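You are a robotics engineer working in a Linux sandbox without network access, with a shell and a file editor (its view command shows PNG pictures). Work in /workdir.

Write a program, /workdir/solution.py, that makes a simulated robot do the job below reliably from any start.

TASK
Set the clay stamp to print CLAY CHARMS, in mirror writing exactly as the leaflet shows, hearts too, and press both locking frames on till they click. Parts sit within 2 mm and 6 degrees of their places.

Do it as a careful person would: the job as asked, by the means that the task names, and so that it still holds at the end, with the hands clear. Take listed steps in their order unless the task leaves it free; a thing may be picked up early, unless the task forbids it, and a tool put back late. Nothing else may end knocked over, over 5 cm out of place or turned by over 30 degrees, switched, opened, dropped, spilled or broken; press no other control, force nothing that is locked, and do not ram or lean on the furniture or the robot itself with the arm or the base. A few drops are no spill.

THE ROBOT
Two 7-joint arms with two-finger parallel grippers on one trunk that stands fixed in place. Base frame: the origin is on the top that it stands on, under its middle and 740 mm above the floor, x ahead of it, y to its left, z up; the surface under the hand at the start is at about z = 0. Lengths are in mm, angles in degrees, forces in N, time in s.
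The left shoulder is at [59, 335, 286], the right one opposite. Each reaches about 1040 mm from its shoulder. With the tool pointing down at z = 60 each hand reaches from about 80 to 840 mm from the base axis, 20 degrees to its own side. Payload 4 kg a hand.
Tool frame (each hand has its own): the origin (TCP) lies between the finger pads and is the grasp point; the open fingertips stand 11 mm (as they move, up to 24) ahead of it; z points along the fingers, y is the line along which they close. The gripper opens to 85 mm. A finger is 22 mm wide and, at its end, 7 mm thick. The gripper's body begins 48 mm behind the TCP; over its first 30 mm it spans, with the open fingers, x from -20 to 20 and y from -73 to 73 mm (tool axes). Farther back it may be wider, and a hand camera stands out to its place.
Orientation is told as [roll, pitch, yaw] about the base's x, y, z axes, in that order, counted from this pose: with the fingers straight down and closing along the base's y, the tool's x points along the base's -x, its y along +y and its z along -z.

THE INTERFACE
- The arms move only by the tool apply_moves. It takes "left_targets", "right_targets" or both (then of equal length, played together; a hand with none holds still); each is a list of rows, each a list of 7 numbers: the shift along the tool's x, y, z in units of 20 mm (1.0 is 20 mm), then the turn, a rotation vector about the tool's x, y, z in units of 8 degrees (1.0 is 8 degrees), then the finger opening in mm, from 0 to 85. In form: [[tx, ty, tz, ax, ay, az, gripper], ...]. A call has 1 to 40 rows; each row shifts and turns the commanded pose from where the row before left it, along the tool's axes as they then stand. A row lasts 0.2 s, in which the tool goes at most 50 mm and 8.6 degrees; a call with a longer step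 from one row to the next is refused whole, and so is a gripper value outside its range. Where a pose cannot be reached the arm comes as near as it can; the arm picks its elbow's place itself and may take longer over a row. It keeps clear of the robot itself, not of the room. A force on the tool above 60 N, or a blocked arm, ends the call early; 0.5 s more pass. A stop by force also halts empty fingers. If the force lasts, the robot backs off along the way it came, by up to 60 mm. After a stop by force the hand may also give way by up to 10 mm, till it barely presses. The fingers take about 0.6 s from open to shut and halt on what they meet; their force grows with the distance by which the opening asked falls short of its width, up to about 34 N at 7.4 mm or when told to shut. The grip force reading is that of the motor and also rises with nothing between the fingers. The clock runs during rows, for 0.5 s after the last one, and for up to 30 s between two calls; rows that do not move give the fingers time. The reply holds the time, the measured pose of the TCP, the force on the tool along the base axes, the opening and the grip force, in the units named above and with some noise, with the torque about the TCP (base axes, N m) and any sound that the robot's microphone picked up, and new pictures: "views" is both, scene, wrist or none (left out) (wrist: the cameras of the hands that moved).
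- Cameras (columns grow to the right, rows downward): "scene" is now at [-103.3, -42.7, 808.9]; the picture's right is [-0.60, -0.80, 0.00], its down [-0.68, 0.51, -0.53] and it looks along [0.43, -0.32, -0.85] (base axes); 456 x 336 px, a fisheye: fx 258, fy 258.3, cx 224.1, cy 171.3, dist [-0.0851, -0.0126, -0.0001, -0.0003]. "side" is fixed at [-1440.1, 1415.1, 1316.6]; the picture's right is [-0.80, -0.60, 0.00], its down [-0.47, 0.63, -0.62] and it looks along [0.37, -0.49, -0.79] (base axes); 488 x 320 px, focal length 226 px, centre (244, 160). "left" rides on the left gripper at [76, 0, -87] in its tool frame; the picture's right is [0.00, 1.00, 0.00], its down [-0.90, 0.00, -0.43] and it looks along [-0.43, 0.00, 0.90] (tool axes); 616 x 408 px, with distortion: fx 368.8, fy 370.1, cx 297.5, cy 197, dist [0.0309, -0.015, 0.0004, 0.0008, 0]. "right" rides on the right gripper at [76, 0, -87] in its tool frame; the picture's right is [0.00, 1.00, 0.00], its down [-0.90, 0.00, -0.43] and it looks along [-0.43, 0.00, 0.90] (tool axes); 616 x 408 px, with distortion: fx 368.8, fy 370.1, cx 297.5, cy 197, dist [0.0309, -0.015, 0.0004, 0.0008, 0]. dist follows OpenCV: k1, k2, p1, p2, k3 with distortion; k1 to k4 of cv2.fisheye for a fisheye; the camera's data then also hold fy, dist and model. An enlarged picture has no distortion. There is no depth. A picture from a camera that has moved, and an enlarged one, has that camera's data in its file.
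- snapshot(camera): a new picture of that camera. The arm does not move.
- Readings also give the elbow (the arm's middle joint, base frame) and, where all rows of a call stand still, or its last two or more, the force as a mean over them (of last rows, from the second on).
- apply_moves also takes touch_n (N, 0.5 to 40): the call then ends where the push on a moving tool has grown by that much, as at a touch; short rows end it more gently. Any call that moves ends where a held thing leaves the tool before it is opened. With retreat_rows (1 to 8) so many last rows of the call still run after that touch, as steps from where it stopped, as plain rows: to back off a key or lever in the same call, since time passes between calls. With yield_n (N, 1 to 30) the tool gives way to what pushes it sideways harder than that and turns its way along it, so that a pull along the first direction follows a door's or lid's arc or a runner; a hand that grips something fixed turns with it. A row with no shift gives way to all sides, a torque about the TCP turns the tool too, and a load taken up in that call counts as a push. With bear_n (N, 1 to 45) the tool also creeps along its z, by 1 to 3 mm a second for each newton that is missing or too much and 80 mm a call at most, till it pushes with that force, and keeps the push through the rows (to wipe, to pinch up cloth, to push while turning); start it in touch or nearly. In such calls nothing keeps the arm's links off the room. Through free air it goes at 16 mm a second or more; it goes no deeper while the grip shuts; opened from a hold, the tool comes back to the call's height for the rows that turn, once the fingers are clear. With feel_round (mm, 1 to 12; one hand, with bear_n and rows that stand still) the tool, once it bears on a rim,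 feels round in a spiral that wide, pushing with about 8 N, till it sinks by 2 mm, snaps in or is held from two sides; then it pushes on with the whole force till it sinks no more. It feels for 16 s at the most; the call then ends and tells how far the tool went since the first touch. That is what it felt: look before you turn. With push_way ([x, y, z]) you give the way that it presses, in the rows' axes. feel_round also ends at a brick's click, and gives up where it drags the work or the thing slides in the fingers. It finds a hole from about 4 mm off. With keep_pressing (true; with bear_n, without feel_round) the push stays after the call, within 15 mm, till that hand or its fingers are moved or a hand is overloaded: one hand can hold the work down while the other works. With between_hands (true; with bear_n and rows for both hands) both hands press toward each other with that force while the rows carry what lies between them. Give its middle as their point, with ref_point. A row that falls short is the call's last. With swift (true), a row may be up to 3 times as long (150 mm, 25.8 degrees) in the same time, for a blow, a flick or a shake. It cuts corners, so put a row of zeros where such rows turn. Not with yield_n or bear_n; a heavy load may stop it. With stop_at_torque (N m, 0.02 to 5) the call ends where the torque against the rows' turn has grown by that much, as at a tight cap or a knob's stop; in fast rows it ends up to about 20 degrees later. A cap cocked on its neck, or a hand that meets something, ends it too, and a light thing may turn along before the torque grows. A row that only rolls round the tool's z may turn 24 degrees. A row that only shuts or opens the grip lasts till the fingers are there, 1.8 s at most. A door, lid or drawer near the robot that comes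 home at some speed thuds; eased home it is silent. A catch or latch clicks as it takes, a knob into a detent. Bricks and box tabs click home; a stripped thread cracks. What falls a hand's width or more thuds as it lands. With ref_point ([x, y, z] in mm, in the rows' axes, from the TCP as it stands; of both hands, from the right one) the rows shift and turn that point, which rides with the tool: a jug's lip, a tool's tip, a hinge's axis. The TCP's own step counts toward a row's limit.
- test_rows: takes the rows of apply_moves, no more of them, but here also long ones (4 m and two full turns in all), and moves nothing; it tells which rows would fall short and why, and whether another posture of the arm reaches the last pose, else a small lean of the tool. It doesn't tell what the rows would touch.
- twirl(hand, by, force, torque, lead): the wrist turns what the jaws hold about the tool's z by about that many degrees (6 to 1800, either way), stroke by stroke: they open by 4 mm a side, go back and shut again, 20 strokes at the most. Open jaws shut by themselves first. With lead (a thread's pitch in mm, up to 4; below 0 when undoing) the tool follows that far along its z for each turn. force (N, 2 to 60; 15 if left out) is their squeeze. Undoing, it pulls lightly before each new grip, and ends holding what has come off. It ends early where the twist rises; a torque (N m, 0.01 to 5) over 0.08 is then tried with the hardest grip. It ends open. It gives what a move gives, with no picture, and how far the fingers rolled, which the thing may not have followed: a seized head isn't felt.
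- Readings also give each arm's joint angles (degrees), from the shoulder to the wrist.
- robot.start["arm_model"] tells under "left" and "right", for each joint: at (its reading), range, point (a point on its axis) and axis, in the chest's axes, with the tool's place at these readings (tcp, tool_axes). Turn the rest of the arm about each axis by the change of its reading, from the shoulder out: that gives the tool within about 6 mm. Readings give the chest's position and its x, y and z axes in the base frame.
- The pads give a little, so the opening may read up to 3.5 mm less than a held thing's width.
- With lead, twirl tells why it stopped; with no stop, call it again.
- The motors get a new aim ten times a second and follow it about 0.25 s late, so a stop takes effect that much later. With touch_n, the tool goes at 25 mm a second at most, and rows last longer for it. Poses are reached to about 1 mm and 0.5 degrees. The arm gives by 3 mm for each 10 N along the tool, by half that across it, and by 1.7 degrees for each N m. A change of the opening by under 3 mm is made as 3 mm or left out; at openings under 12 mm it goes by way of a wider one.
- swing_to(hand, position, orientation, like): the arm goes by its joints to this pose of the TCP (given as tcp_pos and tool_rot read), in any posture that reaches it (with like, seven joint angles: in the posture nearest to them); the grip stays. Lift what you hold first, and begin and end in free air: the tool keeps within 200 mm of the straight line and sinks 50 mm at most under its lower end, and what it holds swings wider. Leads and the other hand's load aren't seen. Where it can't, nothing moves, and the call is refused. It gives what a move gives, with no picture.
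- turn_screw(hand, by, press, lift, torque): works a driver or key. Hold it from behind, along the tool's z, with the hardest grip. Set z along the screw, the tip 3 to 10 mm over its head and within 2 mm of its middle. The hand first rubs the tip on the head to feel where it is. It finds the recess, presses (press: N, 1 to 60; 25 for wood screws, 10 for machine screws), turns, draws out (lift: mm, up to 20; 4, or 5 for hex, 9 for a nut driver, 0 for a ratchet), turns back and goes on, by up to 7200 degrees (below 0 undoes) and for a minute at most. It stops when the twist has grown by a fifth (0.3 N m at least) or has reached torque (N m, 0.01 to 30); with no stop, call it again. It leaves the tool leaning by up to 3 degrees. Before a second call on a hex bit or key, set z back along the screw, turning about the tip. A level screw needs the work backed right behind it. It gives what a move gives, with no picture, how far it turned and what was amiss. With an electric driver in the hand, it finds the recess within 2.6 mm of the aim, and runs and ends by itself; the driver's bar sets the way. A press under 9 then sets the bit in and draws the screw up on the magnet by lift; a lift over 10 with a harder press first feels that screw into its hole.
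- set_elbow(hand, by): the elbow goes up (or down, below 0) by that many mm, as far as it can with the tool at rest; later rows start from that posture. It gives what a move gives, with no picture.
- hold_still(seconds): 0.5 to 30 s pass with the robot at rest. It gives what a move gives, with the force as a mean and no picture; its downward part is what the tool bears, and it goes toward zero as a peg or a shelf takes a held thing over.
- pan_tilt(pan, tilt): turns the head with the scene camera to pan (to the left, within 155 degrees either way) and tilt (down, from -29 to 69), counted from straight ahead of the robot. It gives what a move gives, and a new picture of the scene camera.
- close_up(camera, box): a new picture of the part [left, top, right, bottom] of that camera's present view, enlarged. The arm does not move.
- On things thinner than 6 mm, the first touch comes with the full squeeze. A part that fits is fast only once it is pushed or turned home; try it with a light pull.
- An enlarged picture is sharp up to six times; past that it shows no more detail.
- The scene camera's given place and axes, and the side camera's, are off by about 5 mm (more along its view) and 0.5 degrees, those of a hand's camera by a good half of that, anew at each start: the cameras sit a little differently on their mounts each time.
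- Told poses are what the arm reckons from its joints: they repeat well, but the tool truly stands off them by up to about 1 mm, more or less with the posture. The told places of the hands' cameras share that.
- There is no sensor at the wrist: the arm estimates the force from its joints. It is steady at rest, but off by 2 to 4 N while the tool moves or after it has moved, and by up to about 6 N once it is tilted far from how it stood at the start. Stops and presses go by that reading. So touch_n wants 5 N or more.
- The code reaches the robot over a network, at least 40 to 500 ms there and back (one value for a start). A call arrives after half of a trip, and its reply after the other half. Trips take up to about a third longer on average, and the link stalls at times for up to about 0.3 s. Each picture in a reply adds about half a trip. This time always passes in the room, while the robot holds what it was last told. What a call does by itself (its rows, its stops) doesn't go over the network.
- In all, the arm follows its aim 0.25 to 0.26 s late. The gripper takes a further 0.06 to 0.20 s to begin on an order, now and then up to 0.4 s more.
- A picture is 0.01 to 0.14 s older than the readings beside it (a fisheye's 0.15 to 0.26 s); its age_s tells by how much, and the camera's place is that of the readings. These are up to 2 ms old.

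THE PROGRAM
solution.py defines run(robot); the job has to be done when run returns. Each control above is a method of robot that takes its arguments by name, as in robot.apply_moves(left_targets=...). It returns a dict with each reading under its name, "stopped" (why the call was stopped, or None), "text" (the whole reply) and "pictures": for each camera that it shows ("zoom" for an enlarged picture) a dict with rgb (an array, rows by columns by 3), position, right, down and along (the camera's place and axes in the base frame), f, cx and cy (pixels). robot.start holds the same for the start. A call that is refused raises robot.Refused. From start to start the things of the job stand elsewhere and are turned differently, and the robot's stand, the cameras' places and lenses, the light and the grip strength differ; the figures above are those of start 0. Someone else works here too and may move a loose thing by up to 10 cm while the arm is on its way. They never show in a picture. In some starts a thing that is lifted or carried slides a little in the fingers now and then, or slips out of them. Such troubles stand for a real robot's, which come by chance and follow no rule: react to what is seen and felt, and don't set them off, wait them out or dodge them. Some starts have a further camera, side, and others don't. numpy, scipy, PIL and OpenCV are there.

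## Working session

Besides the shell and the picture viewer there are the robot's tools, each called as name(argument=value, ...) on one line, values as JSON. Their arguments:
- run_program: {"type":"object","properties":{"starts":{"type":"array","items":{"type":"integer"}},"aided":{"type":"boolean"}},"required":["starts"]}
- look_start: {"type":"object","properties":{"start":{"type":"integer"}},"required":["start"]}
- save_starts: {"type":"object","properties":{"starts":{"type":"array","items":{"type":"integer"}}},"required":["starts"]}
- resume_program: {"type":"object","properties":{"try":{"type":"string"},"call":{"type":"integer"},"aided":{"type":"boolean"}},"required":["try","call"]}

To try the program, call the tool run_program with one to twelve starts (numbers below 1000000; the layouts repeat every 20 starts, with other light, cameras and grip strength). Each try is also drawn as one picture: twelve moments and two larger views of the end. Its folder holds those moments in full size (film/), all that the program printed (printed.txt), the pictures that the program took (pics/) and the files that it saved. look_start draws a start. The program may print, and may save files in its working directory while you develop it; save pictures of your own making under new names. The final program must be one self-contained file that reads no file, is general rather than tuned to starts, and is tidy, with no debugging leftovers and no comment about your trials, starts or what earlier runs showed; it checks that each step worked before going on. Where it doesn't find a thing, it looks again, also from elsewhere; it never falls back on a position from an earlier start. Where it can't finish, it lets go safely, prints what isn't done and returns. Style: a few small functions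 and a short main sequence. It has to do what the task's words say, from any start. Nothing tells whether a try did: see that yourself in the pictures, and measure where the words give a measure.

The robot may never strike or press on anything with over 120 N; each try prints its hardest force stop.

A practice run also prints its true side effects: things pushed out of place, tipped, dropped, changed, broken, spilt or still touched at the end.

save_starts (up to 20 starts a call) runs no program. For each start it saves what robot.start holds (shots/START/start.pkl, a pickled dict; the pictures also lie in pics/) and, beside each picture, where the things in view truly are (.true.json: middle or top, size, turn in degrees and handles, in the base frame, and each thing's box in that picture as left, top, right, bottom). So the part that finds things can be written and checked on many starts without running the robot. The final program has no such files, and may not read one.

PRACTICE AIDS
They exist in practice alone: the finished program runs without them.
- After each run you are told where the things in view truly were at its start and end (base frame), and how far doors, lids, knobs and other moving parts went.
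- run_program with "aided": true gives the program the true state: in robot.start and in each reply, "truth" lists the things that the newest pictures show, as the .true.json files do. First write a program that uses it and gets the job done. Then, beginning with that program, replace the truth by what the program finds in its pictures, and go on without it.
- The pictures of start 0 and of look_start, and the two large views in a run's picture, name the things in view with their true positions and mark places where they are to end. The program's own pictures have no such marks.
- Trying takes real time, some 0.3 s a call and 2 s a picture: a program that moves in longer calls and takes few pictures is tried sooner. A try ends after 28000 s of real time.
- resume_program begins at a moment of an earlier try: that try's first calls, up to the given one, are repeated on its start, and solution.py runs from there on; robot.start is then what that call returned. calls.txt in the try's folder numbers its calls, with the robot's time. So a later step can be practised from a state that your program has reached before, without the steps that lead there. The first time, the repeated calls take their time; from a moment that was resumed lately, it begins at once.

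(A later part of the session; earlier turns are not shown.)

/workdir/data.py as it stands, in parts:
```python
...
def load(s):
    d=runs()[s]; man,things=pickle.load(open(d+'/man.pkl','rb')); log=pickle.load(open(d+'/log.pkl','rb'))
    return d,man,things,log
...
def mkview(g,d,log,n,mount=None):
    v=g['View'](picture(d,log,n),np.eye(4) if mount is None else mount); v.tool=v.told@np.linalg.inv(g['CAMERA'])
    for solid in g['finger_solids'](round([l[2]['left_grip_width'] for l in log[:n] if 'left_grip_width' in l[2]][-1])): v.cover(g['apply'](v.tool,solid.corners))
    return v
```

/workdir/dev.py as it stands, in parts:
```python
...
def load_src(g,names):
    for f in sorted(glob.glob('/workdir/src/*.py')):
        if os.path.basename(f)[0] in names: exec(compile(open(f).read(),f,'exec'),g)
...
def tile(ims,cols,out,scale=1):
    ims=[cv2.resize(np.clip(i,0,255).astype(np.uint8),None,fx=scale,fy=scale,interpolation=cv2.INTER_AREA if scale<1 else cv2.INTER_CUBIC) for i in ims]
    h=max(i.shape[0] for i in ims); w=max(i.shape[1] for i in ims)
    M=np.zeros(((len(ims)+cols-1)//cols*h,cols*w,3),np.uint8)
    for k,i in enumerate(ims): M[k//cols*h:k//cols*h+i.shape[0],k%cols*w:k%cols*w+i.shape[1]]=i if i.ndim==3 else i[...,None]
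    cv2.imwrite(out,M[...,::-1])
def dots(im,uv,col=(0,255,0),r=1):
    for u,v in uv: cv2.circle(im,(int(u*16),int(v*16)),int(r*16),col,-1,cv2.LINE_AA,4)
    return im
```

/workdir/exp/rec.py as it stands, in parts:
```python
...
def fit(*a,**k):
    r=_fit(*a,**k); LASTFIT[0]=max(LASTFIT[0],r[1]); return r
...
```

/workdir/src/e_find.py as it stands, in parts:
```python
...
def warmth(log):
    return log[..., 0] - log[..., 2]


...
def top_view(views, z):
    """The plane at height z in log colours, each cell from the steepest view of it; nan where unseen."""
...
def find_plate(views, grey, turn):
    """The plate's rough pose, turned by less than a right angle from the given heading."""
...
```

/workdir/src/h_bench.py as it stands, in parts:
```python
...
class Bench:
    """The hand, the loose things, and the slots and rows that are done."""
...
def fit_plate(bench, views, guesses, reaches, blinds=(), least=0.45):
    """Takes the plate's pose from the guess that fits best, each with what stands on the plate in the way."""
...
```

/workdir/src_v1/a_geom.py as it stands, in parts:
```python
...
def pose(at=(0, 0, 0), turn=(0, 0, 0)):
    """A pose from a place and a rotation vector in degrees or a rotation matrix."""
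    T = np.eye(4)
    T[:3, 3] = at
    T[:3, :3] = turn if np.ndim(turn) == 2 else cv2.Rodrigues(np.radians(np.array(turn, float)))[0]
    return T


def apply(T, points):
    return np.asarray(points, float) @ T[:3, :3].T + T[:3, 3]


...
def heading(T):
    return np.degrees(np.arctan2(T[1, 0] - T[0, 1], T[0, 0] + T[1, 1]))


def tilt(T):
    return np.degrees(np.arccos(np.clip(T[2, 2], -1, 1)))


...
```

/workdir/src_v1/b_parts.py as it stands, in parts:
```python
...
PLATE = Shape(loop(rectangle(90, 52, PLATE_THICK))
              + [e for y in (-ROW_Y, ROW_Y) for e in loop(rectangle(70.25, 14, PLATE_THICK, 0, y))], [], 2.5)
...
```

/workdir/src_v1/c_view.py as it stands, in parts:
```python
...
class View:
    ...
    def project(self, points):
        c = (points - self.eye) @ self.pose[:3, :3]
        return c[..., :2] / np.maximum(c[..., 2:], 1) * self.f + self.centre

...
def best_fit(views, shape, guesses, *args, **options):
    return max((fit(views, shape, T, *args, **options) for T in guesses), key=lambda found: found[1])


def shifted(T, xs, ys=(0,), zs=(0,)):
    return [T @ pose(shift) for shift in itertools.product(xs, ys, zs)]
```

```bash
cd /workdir && cat src/g_plan.py src/i_work.py src/z_main.py; cat exp/rec.py
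```

```text
# ---------------------------------------------------------------- choosing grasps

Grasp = collections.namedtuple("Grasp", "pose width cost")
Plan = collections.namedtuple("Plan", "cost grasp opening target")

CROWDING = {8: 0.0, 5: 0.1, 3: 0.4, 2: 1.0, 1: 2.5}


class Terrain:
    """The height of everything on the table, a cell to the millimetre, grown by the margins of CROWDING."""

    def __init__(self, bodies, leaflet):
        self.xy = np.mgrid[AREA_LOW[0]:AREA_HIGH[0], AREA_LOW[1]:AREA_HIGH[1]].transpose(1, 2, 0)
        height = np.zeros(self.xy.shape[:2], np.float32)
        for corners in sorted((apply(T, solid.corners) for T, solid in bodies), key=lambda c: c[:, 2].max()):
            outline = cv2.convexHull(((corners[:, :2] - AREA_LOW)[:, ::-1] * 16).round().astype(np.int32))
            cv2.fillConvexPoly(height, outline, corners[:, 2].max(), shift=4)
        for (x, y), radius, top in (((0, 0), 55, 90), ((0, 0), 22, 900), ((40, 335), 90, 300), ((40, -335), 90, 300)):
            cv2.circle(height, (int(y - AREA_LOW[1]), int(x - AREA_LOW[0])), radius, top, -1)
        height[:, 0] = 900
        self.height = np.maximum(height, leaflet_height(self.xy, leaflet)).astype(np.float32)
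        self.grown = {m: cv2.dilate(self.height, cv2.getStructuringElement(cv2.MORPH_ELLIPSE, (2 * m - 1,) * 2))
                      for m in CROWDING}

    def crowding(self, T, opening):
        """What it costs to hold the hand there: little with room to spare, infinite where it can't be."""
        points = apply(T, hand_points(opening))
        if points[:, 2].min() < TABLE_Z + 2.5:
            return np.inf
        i, j = np.clip((points[:, :2] - AREA_LOW).round().astype(int), 0, np.subtract(self.height.shape, 1)).T
        cost = next((c for m, c in CROWDING.items() if (points[:, 2] > self.grown[m][i, j] + 2.5).all()), np.inf)
        return cost if cost < np.inf and reachable(T) and reachable(backed(T)) else np.inf

    def free_spots(self, near):
        """Roomy, flat places on the way between the given points: three that the hand reaches well, one far out."""
        floor = np.minimum(self.height, BOARD_Z + 1).round()
        flat = (floor <= BOARD_Z) & (cv2.morphologyEx(floor, cv2.MORPH_GRADIENT, np.ones((3, 3))) == 0)
        room = cv2.distanceTransform(flat.astype(np.uint8), cv2.DIST_L2, 5)[::5, ::5]
        xy, spots = self.xy[::5, ::5], []
        score = np.minimum(room, 55) - 0.03 * sum(np.linalg.norm(xy - p[:2], axis=2) for p in near)
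        score[np.abs(xy[..., 1]) > 200] = -np.inf
        for radius, leeway in ((530, 100), (530, 100), (530, 100), (740, 40)):
            ring = np.abs(np.linalg.norm(xy - SHOULDER[:2], axis=2) - radius) < leeway
            i, j = np.unravel_index(np.where(ring, score, -np.inf).argmax(), score.shape)
            spots.append(np.r_[xy[i, j], floor[5 * i, 5 * j]])
            score[np.linalg.norm(xy - xy[i, j], axis=2) < 100] = -np.inf
        return spots


@functools.lru_cache(None)
def stamp_grasps(most_lean, least_area, spins=(0, 90, 180, 270)):
    """Tool poses in a stamp's axes at which the pads lie on two sides or edges of its body and miss its foot."""
    side, grasps = np.mgrid[-9.5:10, 0:1, 0.5:25].reshape(3, -1).T, []
    for lean, depth, slide in itertools.product(range(-most_lean, most_lean + 1, 10), (-3, 0, 3, 6), range(-8, 9, 2)):
        G = pose((0, 0, 19)) @ DOWN @ pose(turn=(0, lean, 0)) @ pose((slide, 0, depth - tip(19)))
        x, _, z = apply(np.linalg.inv(G), side).T
        touched = side[(np.abs(x) < 11) & (z < tip(19)), 2]
        area = (touched > 10).sum()
        for spin in spins:
            if area >= least_area and (spin % 180 == 90 or touched.min() > 12):
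                cost = max(0, 1 - area / 220) * 1.5 + 0.01 * abs(slide) + (0.05 if spin % 180 else 0)
                width = round(np.abs(pose(turn=(0, 0, spin))[:2, 1]) @ (20, 19))
                grasps.append(Grasp(pose(turn=(0, 0, spin)) @ G, width, cost))
    return grasps


@functools.lru_cache(None)
def frame_grasps():
    """Tool poses in a frame's axes that take it across its width, best a little toward the camera's end."""
    grasps = []
    for spin, lean, slide in itertools.product((0, 180), range(-24, 25, 8), range(-50, 51, 10)):
        G = pose((slide, 0, 3.4 + 11 * abs(np.sin(np.radians(lean))))) @ DOWN @ pose(turn=(0, lean, 0))
        grasps.append(Grasp(pose(turn=(0, 0, spin)) @ backed(G, tip(32)), 32, abs(slide + 10) / 40 + abs(lean) / 16))
    return grasps


def best_plan(terrain, tool, thing, grasps, targets, worst):
    """The cheapest way to take a thing and set it on one of the (cost, pose) targets, or None."""
    def effort(T, before):
        lean = tilt(T @ DOWN)
        return (lean / 50) ** 2 + angle(T, before) / 600 if lean < 66 else np.inf

    best = Plan(np.inf, None, None, None)
    for cost, grasp in sorted(((g.cost + effort(thing @ g.pose, tool), g) for g in grasps), key=lambda c: c[0]):
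        if cost >= best.cost:
            break
        pick = thing @ grasp.pose
        crowding, opening = min((terrain.crowding(pick, grasp.width + more) + extra, grasp.width + more)
                                for more, extra in ((12, 0), (7, 0.3)))
        if crowding > worst:
            continue
        ranked = [(cost + crowding + extra + effort(T @ grasp.pose, pick), T) for extra, T in targets]
        for total, target in sorted(ranked, key=lambda c: c[0]):
            if total >= best.cost:
                break
            crowding = terrain.crowding(target @ grasp.pose, grasp.width)
            if crowding <= worst:
                crowding = max(crowding, terrain.crowding(target @ grasp.pose, grasp.width + 8))
            if crowding <= worst and total + crowding < best.cost:
                best = Plan(total + crowding, grasp, opening, target)
    return best if best.grasp else None


# ---------------------------------------------------------------- taking and setting down

def held_bodies(hand, view):
    if not hand.load:
        return []
    T = view.tool @ np.linalg.inv(hand.load.grasp)
    return [(T, solid) for solid in ((FOOT, HEAD) if hand.load.shape is STAMP else FRAME.solids)]


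def two_views(hand, tool, at, half, opening):
    """Looks at a point from beside and from the place where the hand starts down to the tool pose."""
    views = []
    for T in (backed(tool, 60) @ pose((-40, 0, 0)), backed(tool)):
        hand.hover(off_mast(T) if not views else T, opening)
        views.append(hand.look(at, half))
    return views


def take(hand, shape, thing, plan):
    """Grips a thing and lifts it a little. Returns False, with open fingers, if it resists that pull."""
    tool = thing @ plan.grasp.pose
    hand.travel(backed(tool, 35), plan.opening)
    if not hand.feel(tool, 12):
        raise Trouble("the fingers met something on the way down")
    hand.grip(0)
    if not 0.62 * plan.grasp.width < hand.width < plan.grasp.width + 2.5:
        hand.grip(plan.opening)
        raise Trouble("the grip missed")
    hand.load = Load(shape, np.linalg.inv(thing) @ hand.tool, round(hand.width), thing)
    if hand.feel(raised(hand.aim, 8), 10):
        return True
    if not hand.holds():
        raise Trouble("the load slipped out")
    release(hand)
    return False


def measure_load(hand, view):
    """Finds how the load really lies between the pads. It may have slid or pitched, the less the likelier."""
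    load, best = hand.load, (0.3, None)
    held = pose((0, -np.linalg.inv(load.grasp)[1, 3], -15)) @ np.linalg.inv(load.grasp)
    reaches = (1.5, 1, 0.7, 0.5) if load.shape is STAMP else (4, 3, 2, 1, 0.7, 0.5)
    slides = np.array(list(itertools.product(range(-6, 7), (0, 3, 6, 9), range(-20, 21, 4))))
    for cost, (x, z, pitch) in sorted(zip(np.abs(slides) @ (0.04, 0.03, 0.01), slides.tolist())):
        if 1 - cost > best[0]:
            guess = view.tool @ pose((x, 0, z + 15), (0, pitch, 0)) @ held
            T, quality = fit([view], load.shape, guess, reaches, np.array([1, 1, 1, 2, 2, 2]) * reaches[0] / 1.5)
            best = max(best, (quality - cost, T), key=lambda found: found[0])
    if best[1] is None:
        raise Trouble("what the hand holds can't be made out")
    hand.load = load._replace(grasp=np.linalg.inv(best[1]) @ view.tool)


def lower(hand, target, near):
    """Lowers the load onto its target, feeling round if it catches. Returns whether it came that near."""
    goal = target @ hand.load.grasp
    hand.glide(line(hand.aim, hand.lifted(goal), 10))
    hand.feel(raised(goal, -0.3), 10)
    if hand.tool[2, 3] - goal[2, 3] > near:
        hand.press(8, feel_round=2)
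    if not hand.holds():
        raise Trouble("the load slipped out")
    return hand.tool[2, 3] - goal[2, 3] < near


def release(hand):
    hand.grip(hand.load.width + 8)
    hand.load = None
    hand.rise()


def set_down(hand, target):
    hand.hover(target @ hand.load.grasp)
    lower(hand, target, np.inf)
    release(hand)


def let_go(hand):
    """Sets what is still held back where it was taken, and lifts the hand clear."""
    hand.grip(hand.opening)
    if hand.holds():
        set_down(hand, hand.load.home)
    hand.load = None
    hand.rise()


# ---------------------------------------------------------------- the steps

def plan_stamp(bench, stamp, slot):
    """A plan that puts the stamp in the slot, else one that stands it where it can be taken better."""
    terrain, tool, glyph = bench.terrain(but=stamp), bench.hand.aim, LAYOUT[slot[0]][slot[1]]
    pockets = [(0, bench.slot_pose(slot) @ pose(turn=(0, 0, turn))) for turn in (0, 180)
               if stamp.glyph == glyph and (turn == 0 or glyph in SYMMETRIC)]
    spots = terrain.free_spots([stamp.pose[:3, 3], bench.plate[:3, 3]])

    def stages(rests, cost=0):
        poses = [(k, resting(spot, spin, rest)) for k, spot in enumerate(spots) for spin in range(0, 360, 30)
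                 for rest in rests]
        return [(cost + 0.2 * k + 0.005 * abs(T[:2, 2] @ (T[:2, 3] - SHOULDER[:2])), T) for k, T in poses]

    fallen = tilt(stamp.pose) > 25
    options = [(pockets, stamp_grasps(20, 170)),
               (stages(UPRIGHT) + stages(TIPPED if fallen else [], 0.4), stamp_grasps(100, 80)),
               (stages(LYING if fallen else []), stamp_grasps(100, 80)),
               (stages(UPRIGHT), stamp_grasps(100, 80, (43.5, 136.5, 223.5, 316.5)))]
    for worst, (targets, grasps) in itertools.product((1.3, 3), options):
        plan = best_plan(terrain, tool, stamp.pose, grasps, targets, worst) if targets else None
        if plan:
            return plan, targets is pockets
    raise Trouble("a stamp can't be reached")


def choose_stamp(bench, glyph):
    """What strayed onto the plate comes first, then a stamp with that glyph, then one that can't be read."""
    def distance(stamp):
        return tilt(stamp.pose) * 10 + gap(stamp.pose, bench.plate)

    strays = [stamp for stamp in bench.stamps if covered(middle(stamp.pose)[:2], bench.plate, 92, 54)]
    fitting, unread = ([stamp for stamp in bench.stamps if stamp.glyph == g] for g in (glyph, None))
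    if not strays + fitting + unread:
        raise Trouble(f"no stamp {glyph} is in sight")
    return min(strays or fitting or unread, key=distance)


def set_stamp(bench, slot):
    """Moves one stamp: into the slot if it can go there at once, else to a better place."""
    hand, rough = bench.hand, choose_stamp(bench, LAYOUT[slot[0]][slot[1]])
    plan, _ = plan_stamp(bench, rough, slot)
    at = middle(rough.pose)
    stamp = bench.examine(two_views(hand, rough.pose @ plan.grasp.pose, at, 36, plan.opening), at)
    bench.stamps = [other for other in bench.stamps if other is not rough]
    if stamp is None:
        raise Trouble("a stamp is not where it was")
    pockets = {other for other in SLOTS if bench.sits_in(stamp, other)}
    if pockets:
        bench.filled |= pockets
        return
    if stamp.glyph not in (None, rough.glyph):
        bench.stamps.append(stamp)
        return
    plan, direct = plan_stamp(bench, stamp, slot)
    if not take(hand, STAMP, stamp.pose, plan):
        raise Trouble("a stamp is stuck")
    if direct:
        insert(bench, slot, np.linalg.inv(bench.plate) @ plan.target)
    else:
        set_down(hand, plan.target)
        bench.stamps.append(Stamp(settled(plan.target), stamp.glyph))


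def fit_on_plate(bench, place, half, near):
    """Measures the load over its place, which is given in the plate's axes, and brings it down there."""
    hand = bench.hand
    look_at_plate(bench, bench.plate @ place @ hand.load.grasp)
    for _ in range(2):
        hand.hover(bench.plate @ place @ hand.load.grasp)
        view = hand.look(apply(hand.tool, (0, 0, 35)), half)
        measure_load(hand, view)
        fit_plate(bench, [view], [bench.plate], (1.5, 1, 0.7), held_bodies(hand, view))
        if lower(hand, bench.plate @ place, near):
            return release(hand)
    raise Trouble("a part won't go into its place")


def insert(bench, slot, place):
    """Lowers the held stamp into its pocket, lets go and checks how it sits."""
    hand = bench.hand
    fit_on_plate(bench, place, 55, 3.5)
    hand.hover(hand.aim @ pose((-25, 0, -15)))
    at = middle(bench.slot_pose(slot))
    if not seated(bench, hand.look(at, 30), slot):
        raise Trouble("a stamp doesn't sit in its pocket")
    bench.filled.add(slot)


def seated(bench, view, slot):
    blinds = [(bench.plate, PLATE_BULK), *bench.mounted(but=slot)]
    T, quality = fit([view], STAMP, bench.slot_pose(slot), (1.5, 1, 0.7, 0.5), (3, 3, 3, 4, 4, 4), blinds)
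    glyph, _, score = read_glyph(view, T, (0,), 1)
    return quality > 0.45 and score > 0.8 and bench.sits_in(Stamp(T, glyph), slot)


def plan_frame(bench, frame, row):
    targets = [(0, bench.row_pose(row) @ pose(turn=(0, 0, turn))) for turn in (0, 180)]
    plan = best_plan(bench.terrain(), bench.hand.aim, frame, frame_grasps(), targets, 3)
    if plan is None:
        raise Trouble("a frame can't be reached")
    return plan


def lock_row(bench, row):
    """Takes the frame on the row's side, sets it over the stamps and the pins, and presses it home."""
    hand = bench.hand
    if not bench.frames:
        raise Trouble("no frame is in sight")
    bench.frames.sort(key=lambda T: gap(T, bench.row_pose(1 - row)) - gap(T, bench.row_pose(row)))
    rough = bench.frames.pop()
    plan = plan_frame(bench, rough, row)
    views = two_views(hand, rough @ plan.grasp.pose, rough[:3, 3], 120, plan.opening)
    frame, quality = best_fit(views, FRAME, shifted(rough, (-5, 0, 5), (-4, 0, 4), (-8, -4, 0, 4, 8, 16)),
                              (3, 2, 1.5, 1.2, 1.2), (9, 9, 9, 6, 6, 6), [(bench.plate, PLATE_BULK), *bench.mounted()])
    if quality < 0.5:
        raise Trouble("a frame is not where it was")
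    plan = plan_frame(bench, frame, row)
    if take(hand, FRAME, frame, plan):
        fit_on_plate(bench, np.linalg.inv(bench.plate) @ plan.target, 120, 4)
        press_frame(bench, row)
    elif bench.sits_on(frame, row):
        bench.locked.add(row)
    else:
        raise Trouble("a frame is stuck")


def press_frame(bench, row):
    """Presses on the frame's long bars, a fingertip on either side of the stamps, till it clicks."""
    hand, top = bench.hand, raised(bench.row_pose(row), 10)
    tool = min((backed(top @ pose(turn=(0, 0, turn)) @ DOWN, tip(24)) for turn in (0, 180)),
               key=lambda T: angle(T, hand.aim))
    hand.travel(backed(tool, 25), 24)
    hand.heard = ""
    hand.feel(tool, 6)
    if gap(hand.tool, tool) > 5:
        raise Trouble("a frame stands too high")
    for force in (32, 44):
        hand.press(force)
        if "snap" in hand.heard or "click" in hand.heard:
            bench.locked.add(row)
            break
    hand.follow(line(hand.aim, raised(hand.aim, 10), 5))
    if row not in bench.locked:
        raise Trouble("a frame did not click")


def inspect(bench):
    """Looks at the plate from above its two halves. Returns the filled slots and locked rows that look amiss."""
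    hand, slots, rows = bench.hand, set(bench.filled), set(bench.locked)
    heads = [(bench.slot_pose(slot), HEAD) for slot in bench.filled]
    for x in (0, -45, 45):
        if slots or rows:
            hand.hover(tool_pose(apply(bench.plate, (x, -28, 100)), heading(bench.plate) - 90), 85)
            view = hand.look()
            fit_plate(bench, [view], shifted(bench.plate, (-4, 0, 4), (-3, 0, 3)), (3, 2, 1.5, 1))
            slots = {slot for slot in slots if not seated(bench, hand.look(middle(bench.slot_pose(slot)), 30), slot)}
            fits = {row: fit([view], FRAME, bench.row_pose(row), (3, 2, 1.5, 1), (3, 3, 3, 2, 2, 2), heads) for row in rows}
            rows = {row for row, (T, quality) in fits.items() if quality < 0.45 or not bench.sits_on(T, row)}
    return slots, rows


# ---------------------------------------------------------------- the job

MOST_STEPS, MOST_TROUBLES = 70, 12


def next_step(bench):
    """Does what comes next: the stamps row by row, then the frames. Returns False when nothing is left."""
    empty = [slot for slot in SLOTS if slot not in bench.filled]
    unlocked = [row for row in range(2) if row not in bench.locked]
    if empty:
        set_stamp(bench, empty[0])
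    elif unlocked:
        amiss = {slot for slot in inspect(bench)[0] if slot[0] in unlocked}
        if amiss:
            bench.filled -= amiss
            raise Trouble("a stamp no longer sits in its pocket")
        lock_row(bench, unlocked[0])
    return bool(empty or unlocked)


def report(bench, slots, rows):
    for row, column in sorted(set(SLOTS) - bench.filled | slots):
        print(f"Not done: the stamp {LAYOUT[row][column]} in row {row + 1}, pocket {column + 1}")
    for row in sorted({0, 1} - bench.locked | rows):
        print(f"Not done: the frame of row {row + 1}")


def run(robot):
    bench, lost, troubles, amiss = Bench(robot), True, 0, (set(), set())
    park_right_arm(robot)
    for _ in range(MOST_STEPS):
        try:
            if lost:
                let_go(bench.hand)
                if troubles > MOST_TROUBLES:
                    break
                survey(bench)
                lost = False
            if not next_step(bench):
                amiss = inspect(bench)
                bench.hand.hover(raised(bench.hand.aim, 150))
                break
        except (Trouble, robot.Refused) as trouble:
            print(f"Looking again: {trouble}")
            lost, troubles = True, troubles + 1
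    report(bench, *amiss)
import pickle, time, traceback
MODEL={'arm_model': {'left': {'at': [-5.69, 16.2, -38.34, 88.46, 10.2, 78.86, 146.49], 'range': [[-175.0, 175.0], [-126.0, 126.0], [-175.0, 175.0], [2.0, 145.0], [-175.0, 175.0], [-117.0, 117.0], [-175.0, 175.0]], 'point': [[60.0, 330.0, -128.3], [59.5, 335.3, 0.0], [117.2, 347.5, 202.1], [172.4, 348.0, 405.2], [339.6, 229.7, 366.1], [426.2, 172.2, 345.7], [426.2, 172.1, 178.2]], 'axis': [[0.0, 0.0, -1.0], [-0.0992, 0.9951, 0.0], [0.2776, 0.0277, 0.9603], [0.5151, 0.8395, -0.1731], [0.8181, -0.5417, -0.1929], [0.5522, 0.8337, 0.0007], [0.0006, 0.0004, -1.0]], 'slides': [False, False, False, False, False, False, False], 'tcp': [426.3, 172.2, 36.2], 'tool_axes': [[-1.0, 0.0001, -0.0006], [0.0001, 1.0, 0.0004], [0.0006, 0.0004, -1.0]]}, 'right': {'at': [-7.64, 17.63, -39.52, 95.56, 11.69, 70.93, 145.64], 'range': [[-175.0, 175.0], [-126.0, 126.0], [-175.0, 175.0], [2.0, 145.0], [-175.0, 175.0], [-117.0, 117.0], [-175.0, 175.0]], 'point': [[60.0, -330.0, -128.3], [59.3, -335.3, 0.0], [121.6, -350.1, 200.5], [181.6, -353.2, 402.3], [341.0, -236.4, 335.8], [423.6, -179.7, 301.4], [423.7, -179.2, 133.9]], 'axis': [[0.0, 0.0, 1.0], [0.1329, 0.9911, 0.0], [-0.3002, 0.0403, -0.953], [-0.4985, 0.8452, 0.1927], [-0.7804, -0.5343, 0.3248], [-0.5647, 0.8253, 0.001], [-0.001, -0.002, 1.0]], 'slides': [False, False, False, False, False, False, False], 'tcp': [423.8, -178.9, -8.1], 'tool_axes': [[-1.0, -0.0004, -0.001], [-0.0004, 1.0, 0.002], [0.001, 0.002, -1.0]]}}}
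class Rec:
    def __init__(s, robot):
        s.r=robot; s.Refused=robot.Refused; s.start=robot.start; [s.start.setdefault(k,v) for k,v in MODEL.items()]; s.start.setdefault('pictures',{}).setdefault('left',{'cx':303,'cy':202,'f':369}); s.log=[('start',{},s.strip(robot.start))]; s.t=0; s.pics=0
    def strip(s,o):
        o=dict(o); o['pictures']={k:{a:b for a,b in p.items() if a!='rgb'} for k,p in o.get('pictures',{}).items()}
        return o
    def __getattr__(s,name):
        def call(**k):
            try: o=getattr(s.r,name)(**k)
            except s.Refused as e:
                s.log.append((name,k,{'refused':str(e)})); say('REFUSED',name,e); raise
            s.log.append((name,k,s.strip(o))); s.t=o.get('t',s.t); s.pics+=name=='close_up'
            if o.get('stopped'): say('   stopped:',o['stopped'][:90],o.get('left_ft_force'))
            if name=='swing_to' and k['hand']=='left': say('   UNFLIP',o['left_joint angles'])
            if 'short by' in o['text']: say('   short:',[l for l in o['text'].split('\n') if 'short by' in l][0][:200])
            for l in o['text'].split('\n'):
                if 'heard' in l.lower(): say('   SOUND',l[:150])
            return o
        return call
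    def save(s): pickle.dump(s.log,open('log.pkl','wb'))
def say(*a):
    with open('detail.txt','a') as f: print('#%d p%d %.0fs'%(len(REC.log)-1,REC.pics,REC.t),*a,file=f)
def brief(T): return '(%.1f %.1f %.1f h%.1f t%.1f)'%(*T[:3,3],heading(T),tilt(T))
def spy(name,after=None,before=None,owner=None):
    f=getattr(owner,name) if owner else globals().get(name)
    if f is None: return
    def g(*a,**k):
        pre=before(*a,**k) if before else None
        try: r=f(*a,**k)
        except Trouble as e:
            if not hasattr(e,'said'): e.said=1; say('TROUBLE in',name,e)
            raise
        if after: say(name,after(r,pre,*a,**k))
        return r
    if owner: setattr(owner,name,g)
    else: globals()[name]=g
LASTFIT=[0]
_fit=fit
def fit(*a,**k):
    r=_fit(*a,**k); LASTFIT[0]=max(LASTFIT[0],r[1]); return r
def q():
    v=LASTFIT[0]; LASTFIT[0]=0; return 'q%.2f'%v
spy('survey',lambda r,p,b:'plate %s stamps %s frames %s leaflet %s'%(brief(b.plate),' '.join('%s(%.0f,%.0f)'%(s.glyph,*s.pose[:2,3]) for s in b.stamps),[brief(T) for T in b.frames],b.hand.leaflet))
spy('calibrate',lambda r,p,b:twist(np.eye(4),b.hand.mount).round(2).tolist())
spy('examine',lambda r,p,b,views,at:'%d %s %s'%(len(views),r and (r.glyph,brief(r.pose)),q()),lambda *a:q(),owner=Bench)
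spy('plan_stamp',lambda r,p,b,st,slot:'%s %s direct=%s cost %.1f open %d lean %.0f -> %s'%(slot,st.glyph,r[1],r[0].cost,r[0].opening,tilt(st.pose@r[0].grasp.pose@DOWN),brief(r[0].target)))
spy('take',lambda r,p,h,*a:'%s width %.1f force %s'%(r,h.width,h.reply['left_ft_force']))
spy('measure_load',lambda r,p,h,v:'%s %s'%(twist(np.linalg.inv(p),np.linalg.inv(h.load.grasp)).round(1),q()),lambda h,v:(q(),h.load.grasp)[1])
spy('fit_plate',lambda r,p,b,*a,**k:'%s %s'%(twist(p,b.plate).round(1)[[0,1,2,5]],q()),lambda b,*a,**k:(q(),b.plate)[1])
spy('lower',lambda r,p,h,T,*a:'%s off %s force %s'%(r,twist(T,h.tool@np.linalg.inv(h.load.grasp)).round(1),h.reply['left_ft_force']))
spy('press',lambda r,p,h,*a,**k:'%s moved %s force %s'%(a,(h.tool[:3,3]-p).round(1),h.reply['left_ft_force']),lambda h,*a,**k:h.tool[:3,3],owner=Hand)
spy('plan_frame',lambda r,p,b,F,row:'%s %s cost %.1f open %d lean %.0f %s'%(row,brief(F),r.cost,r.opening,tilt(F@r.grasp.pose@DOWN),q()))
spy('seated',lambda r,p,*a:'%s %s'%(r,q()),lambda *a:q())
spy('inspect',lambda r,p,*a:r)
for n in ('look_at_plate','set_stamp','insert','fit_on_plate','set_down','let_go','lock_row','press_frame'): spy(n)
_run=run
def run(robot):
    global REC
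    np.set_printoptions(suppress=True,linewidth=200,precision=1)
    REC=Rec(robot); t0=time.time()
    try: _run(REC)
    finally:
        REC.save(); print('calls',len(REC.log),'pics',REC.pics,'sim %.0f'%REC.t,'real %.0f'%(time.time()-t0))
```

```bash
cd /workdir && cat cases.py data.py dev.py ed.py t26.py; ls runs/020_start34 runs/020_start34/pics | head -40
```

```text
from data import *
import re
def parse(d):
    out=[]
    for l in open(d+'/detail.txt'):
        m=re.match(r'#(\d+) p(\d+) (\d+)s (\S+) ?(.*)',l)
        if m: out.append((int(m[1]),m[4],m[5]))
    return out
def briefs(g,s):
    return [(g['pose']((float(m[0]),float(m[1]),float(m[2])),(0,0,float(m[3]))),float(m[4])) for m in re.findall(r'\((-?[\d.]+) (-?[\d.]+) (-?[\d.]+) h(-?[\d.]+) t([\d.]+)\)',s)]
def mount_of(g,ev):
    x=eval([e[2] for e in ev if e[1]=='calibrate'][0]); return g['pose'](x[:3],x[3:])
def last_pic(log,n,k=0):
    idx=[i for i in range(n+1) if log[i][0]=='close_up']; return idx[-1-k]
def load_cases(g,dirs):
    for d in dirs:
        if not os.path.exists(d+'/log.pkl'): continue
        log=pickle.load(open(d+'/log.pkl','rb')); ev=parse(d); mount=mount_of(g,ev); thing=None
        for n,what,rest in ev:
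            if what=='examine' and rest.startswith('2') and briefs(g,rest): thing,t=briefs(g,rest)[0]; shape='STAMP'
            if what=='plan_frame': thing,t=briefs(g,rest)[0]; shape='FRAME'
            if what=='plan_stamp': direct='direct=True' in rest
            if what=='take': tool=g['told_pose'](log[n-1][2],'left'); first=True
            if what=='measure_load' and t<2 and first:
                first=False
                yield d,n,shape,np.linalg.inv(thing)@tool,mkview(g,d,log,last_pic(log,n),mount),rest
from dev import *
def runs(): return {int(d.split('start')[1]):d for d in sorted(glob.glob('/workdir/runs/*')) if os.path.exists(d+'/man.pkl')}
def load(s):
    d=runs()[s]; man,things=pickle.load(open(d+'/man.pkl','rb')); log=pickle.load(open(d+'/log.pkl','rb'))
    return d,man,things,log
def picfile(d,log,n):
    files=sorted(glob.glob(d+'/pics/*_zoom.png'),key=lambda f:int(os.path.basename(f).split('_')[0]))
    return files[sum(l[0]=='close_up' for l in log[:n])]
def picture(d,log,n):
    p=dict(log[n][2]['pictures']['zoom']); p['rgb']=cv2.imread(picfile(d,log,n))[...,::-1].copy(); return p
def mkview(g,d,log,n,mount=None):
    v=g['View'](picture(d,log,n),np.eye(4) if mount is None else mount); v.tool=v.told@np.linalg.inv(g['CAMERA'])
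    for solid in g['finger_solids'](round([l[2]['left_grip_width'] for l in log[:n] if 'left_grip_width' in l[2]][-1])): v.cover(g['apply'](v.tool,solid.corners))
    return v
import json,glob,pickle,os,sys,time
def load_src(g,names):
    for f in sorted(glob.glob('/workdir/src/*.py')):
        if os.path.basename(f)[0] in names: exec(compile(open(f).read(),f,'exec'),g)
import cv2,numpy as np
np.set_printoptions(suppress=True,linewidth=200,precision=2)
def pic(path):
    path=path.replace('.png','')
    p=json.load(open(path+'.json')); p['rgb']=cv2.imread(path+'.png')[...,::-1].copy(); return p
def tile(ims,cols,out,scale=1):
    ims=[cv2.resize(np.clip(i,0,255).astype(np.uint8),None,fx=scale,fy=scale,interpolation=cv2.INTER_AREA if scale<1 else cv2.INTER_CUBIC) for i in ims]
    h=max(i.shape[0] for i in ims); w=max(i.shape[1] for i in ims)
    M=np.zeros(((len(ims)+cols-1)//cols*h,cols*w,3),np.uint8)
    for k,i in enumerate(ims): M[k//cols*h:k//cols*h+i.shape[0],k%cols*w:k%cols*w+i.shape[1]]=i if i.ndim==3 else i[...,None]
    cv2.imwrite(out,M[...,::-1])
def dots(im,uv,col=(0,255,0),r=1):
    for u,v in uv: cv2.circle(im,(int(u*16),int(v*16)),int(r*16),col,-1,cv2.LINE_AA,4)
    return im
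def sub(f,a,b):
    f='/workdir/src/'+f if '/' not in f else f
    s=open(f).read(); assert s.count(a)==1,(f,s.count(a),a); open(f,'w').write(s.replace(a,b))
def between(f,a,b,new):
    f='/workdir/src/'+f if '/' not in f else f
    s=open(f).read(); i=s.index(a); j=s.index(b,i+1) if b else len(s); open(f,'w').write(s[:i]+new+s[j:])
from cases import *
load_src(globals(),'abcdefgh')
def brief(T): return '(%.1f %.1f %.1f h%.1f t%.1f)'%(*T[:3,3],heading(T),tilt(T))
_fit=fit; Q=[0]
def fit(*a,**k):
    r=_fit(*a,**k); Q[0]=max(Q[0],r[1]); return r
for d in sys.argv[1:]:
    log=pickle.load(open(d+'/log.pkl','rb')); ev=parse(d); mount=mount_of(globals(),ev)
    b=Bench.__new__(Bench); b.filled=set(); b.locked=set(); b.board=pose((470,-40,0)); b.plate=pose(turn=(0,0,180)); first=True
    high=[i for i in range(len(log)) if log[i][0]=='close_up' and log[i][1]['box']==[0,0,616,408] and log[i][2]['pictures']['zoom']['position'][2]>330]
    for n,what,rest in ev:
        if what=='plan_stamp': slot=eval(rest[:6])
        if what=='plan_frame': row=int(rest[0])
        if what=='SOUND' and 'snap' in rest: b.locked.add(row)
        if what=='seated' and rest.startswith('True'): b.filled.add(slot)
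        if what=='survey':
            views=[mkview(globals(),d,log,i,np.eye(4) if first else mount) for i in [i for i in high if i<n][-4:]]
            grey=np.nanpercentile(warmth(top_view(views,0)),30); Q[0]=0; t=time.time()
            rough=find_plate(views,grey,heading(b.plate))
            try: fit_plate(b,views,[*shifted(rough,(-5,0,5),(-5,0,5)),b.plate],(4,3,2,2))
            except Trouble as e: print(e)
            q=Q[0]; taken=np.zeros(CELLS.shape[:2],bool)
            for r in sorted(b.locked)[:-1]: taken|=covered(CELLS,b.row_pose(r),100,26)
            fr=find_frames(views,grey,taken,b.floor)
            print(d[-7:],n,len(b.filled),b.locked,'rough %.0f %.0f %.0f'%(*rough[:2,3],heading(rough)),brief(b.plate),'q%.2f'%q,[brief(T) for T in fr],'%.1fs'%(time.time()-t)); first=False
runs/020_start34:
calls.txt
detail.txt
film
film.png
log.pkl
pics
printed.txt
solution.py

runs/020_start34/pics:
000_left.json
000_left.png
000_right.json
000_right.png
000_scene.json
000_scene.png
000_side.json
000_side.png
009_zoom.json
009_zoom.png
012_zoom.json
012_zoom.png
014_zoom.json
014_zoom.png
017_zoom.json
017_zoom.png
021_zoom.json
021_zoom.png
025_zoom.json
025_zoom.png
030_zoom.json
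030_zoom.png
032_zoom.json
032_zoom.png
035_zoom.json
035_zoom.png
037_zoom.json
037_zoom.png
041_zoom.json
```

```bash
cd /workdir && cat > t30.py <<'E'
from cases import *
load_src(globals(),'abcdefgh')
def brief(T): return '(%.1f %.1f %.1f h%.1f t%.1f)'%(*T[:3,3],heading(T),tilt(T))
d=sys.argv[1]; log=pickle.load(open(d+'/log.pkl','rb'))
idx=[i for i in range(len(log)) if log[i][0]=='close_up'][:6]
views=[mkview(globals(),d,log,i) for i in idx]
b=Bench.__new__(Bench); b.filled=set(); b.locked=set(); b.plate=pose(turn=(0,0,180))
grey=np.nanpercentile(warmth(top_view(views[:4],0)),30)
rough=find_plate(views[:4],grey,180); fit_plate(b,views[:4],[*shifted(rough,(-5,0,5),(-5,0,5))],(4,3,2,2),least=.3); print(brief(rough),brief(b.plate))
ims=[]
for view in views[4:]:
    T0,q0=fit([view],PLATE,b.plate,(8,6,4,3,2),(50,50,3,.3,.3,3))
    T,q=best_fit([view],PLATE,shifted(T0,range(-8,9,2),(-3,0,3)),(2,1.5,1,1,.7,.7),(9,9,3,.3,1,3))
    print(brief(T0),q0,brief(T),q)
    im=view.rgb.astype(np.uint8).copy(); dots(im,view.project(apply(b.plate,PLATE.points)),(255,0,0)); dots(im,view.project(apply(T,PLATE.points)),(0,255,0)); ims.append(im)
tile(ims,2,'o.png',1.4)
E
OMP_NUM_THREADS=1 python t30.py runs/020_start34; grep -i -A3 plate shots/14/pics/000_scene.true.json | head -20
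```

```text
(492.0 -54.0 9.0 h-170.0 t0.0) (489.1 -55.0 9.0 h-169.5 t0.0)
(494.4 -54.0 14.8 h-169.7 t0.0) 0.8375650644302368 (494.5 -54.0 15.0 h-169.7 t0.1) 0.7219855785369873
(488.3 -52.8 8.4 h-169.6 t0.0) 0.4164406955242157 (494.6 -49.3 8.6 h-169.6 t0.2) 0.3578503131866455
{"time_s": 0.0, "things": [{"name": "steel stamp plate", "centre": [495.0, -49.0, 22.0], "size": [180.0, 104.0, 26.0], "yaw": 10.0, "tilt": 0, "foot_top_z": [9.0, 35.0], "box": [120, 199, 168, 248]}, {"name": "heart stamp", "centre": [670.0, 51.0, 23.0], "size": [20.0, 25.0, 28.0], "yaw": 4.0, "tilt": 0, "foot_top_z": [9.0, 37.0]}, {"name": "letter c stamp", "centre": [361.0, -10.0, 23.0], "size": [20.0, 25.0, 28.0], "yaw": -4.0, "tilt": 0, "foot_top_z": [9.0, 37.0], "box": [143, 247, 151, 258]}, {"name": "letter l stamp", "centre": [160.0, -92.0, 23.0], "size": [20.0, 25.0, 28.0], "yaw": 0.0, "tilt": 0, "foot_top_z": [9.0, 37.0], "box": [189, 284, 199, 294]}, {"name": "letter a stamp", "centre": [639.0, -125.0, 23.0], "size": [20.0, 25.0, 28.0], "yaw": -105.0, "tilt": 0, "foot_top_z": [9.0, 37.0]}, {"name": "letter y stamp", "centre": [794.0, -156.0, 23.0], "size": [20.0, 25.0, 28.0], "yaw": -158.0, "tilt": 0, "foot_top_z": [9.0, 37.0]}, {"name": "heart stamp", "centre": [383.0, 151.0, 12.0], "size": [20.0, 25.0, 28.0], "yaw": 13.0, "tilt": 101, "foot_top_z": [-4.0, 27.0], "box": [103, 260, 115, 271]}, {"name": "letter c stamp", "centre": [210.0, -12.0, 23.0], "size": [20.0, 25.0, 28.0], "yaw": -53.0, "tilt": 0, "foot_top_z": [9.0, 37.0], "box": [160, 282, 171, 293]}, {"name": "letter h stamp", "centre": [839.0, 60.0, 23.0], "size": [20.0, 25.0, 28.0], "yaw": -153.0, "tilt": 0, "foot_top_z": [9.0, 37.0]}, {"name": "letter a stamp", "centre": [687.0, -55.0, 23.0], "size": [20.0, 25.0, 28.0], "yaw":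 52.0, "tilt": 0, "foot_top_z": [9.0, 37.0]}, {"name": "letter r stamp", "centre": [434.0, 117.0, 23.0], "size": [20.0, 25.0, 28.0], "yaw": -176.0, "tilt": 0, "foot_top_z": [9.0, 37.0], "box": [106, 246, 116, 256]}, {"name": "letter m stamp", "centre": [602.0, 69.0, 23.0], "size": [20.0, 25.0, 28.0], "yaw": -10.0, "tilt": 0, "foot_top_z": [9.0, 37.0], "box": [106, 209, 113, 218]}, {"name": "letter s stamp", "centre": [142.0, -16.0, 23.0], "size": [20.0, 25.0, 28.0], "yaw": 139.0, "tilt": 0, "foot_top_z": [9.0, 37.0], "box": [172, 299, 181, 307]}, {"name": "locking frame", "centre": [470.0, -145.0, 14.0], "size": [174.0, 32.0, 10.0], "yaw": -180.0, "tilt": 0, "foot_top_z": [9.0, 19.0], "box": [155, 199, 182, 236]}, {"name": "locking frame", "centre": [470.0, 70.0, 14.0], "size": [174.0, 32.0, 10.0], "yaw": -180.0, "tilt": 0, "foot_top_z": [9.0, 19.0], "box": [109, 220, 130, 260]}, {"name": "stamp ware board", "centre": [470.0, -30.0, 5.0], "size": [800.0, 300.0, 9.0], "yaw": -180.0, "tilt": 0, "foot_top_z": [0.0, 9.0], "box": [89, 154, 233, 342]}]}
```

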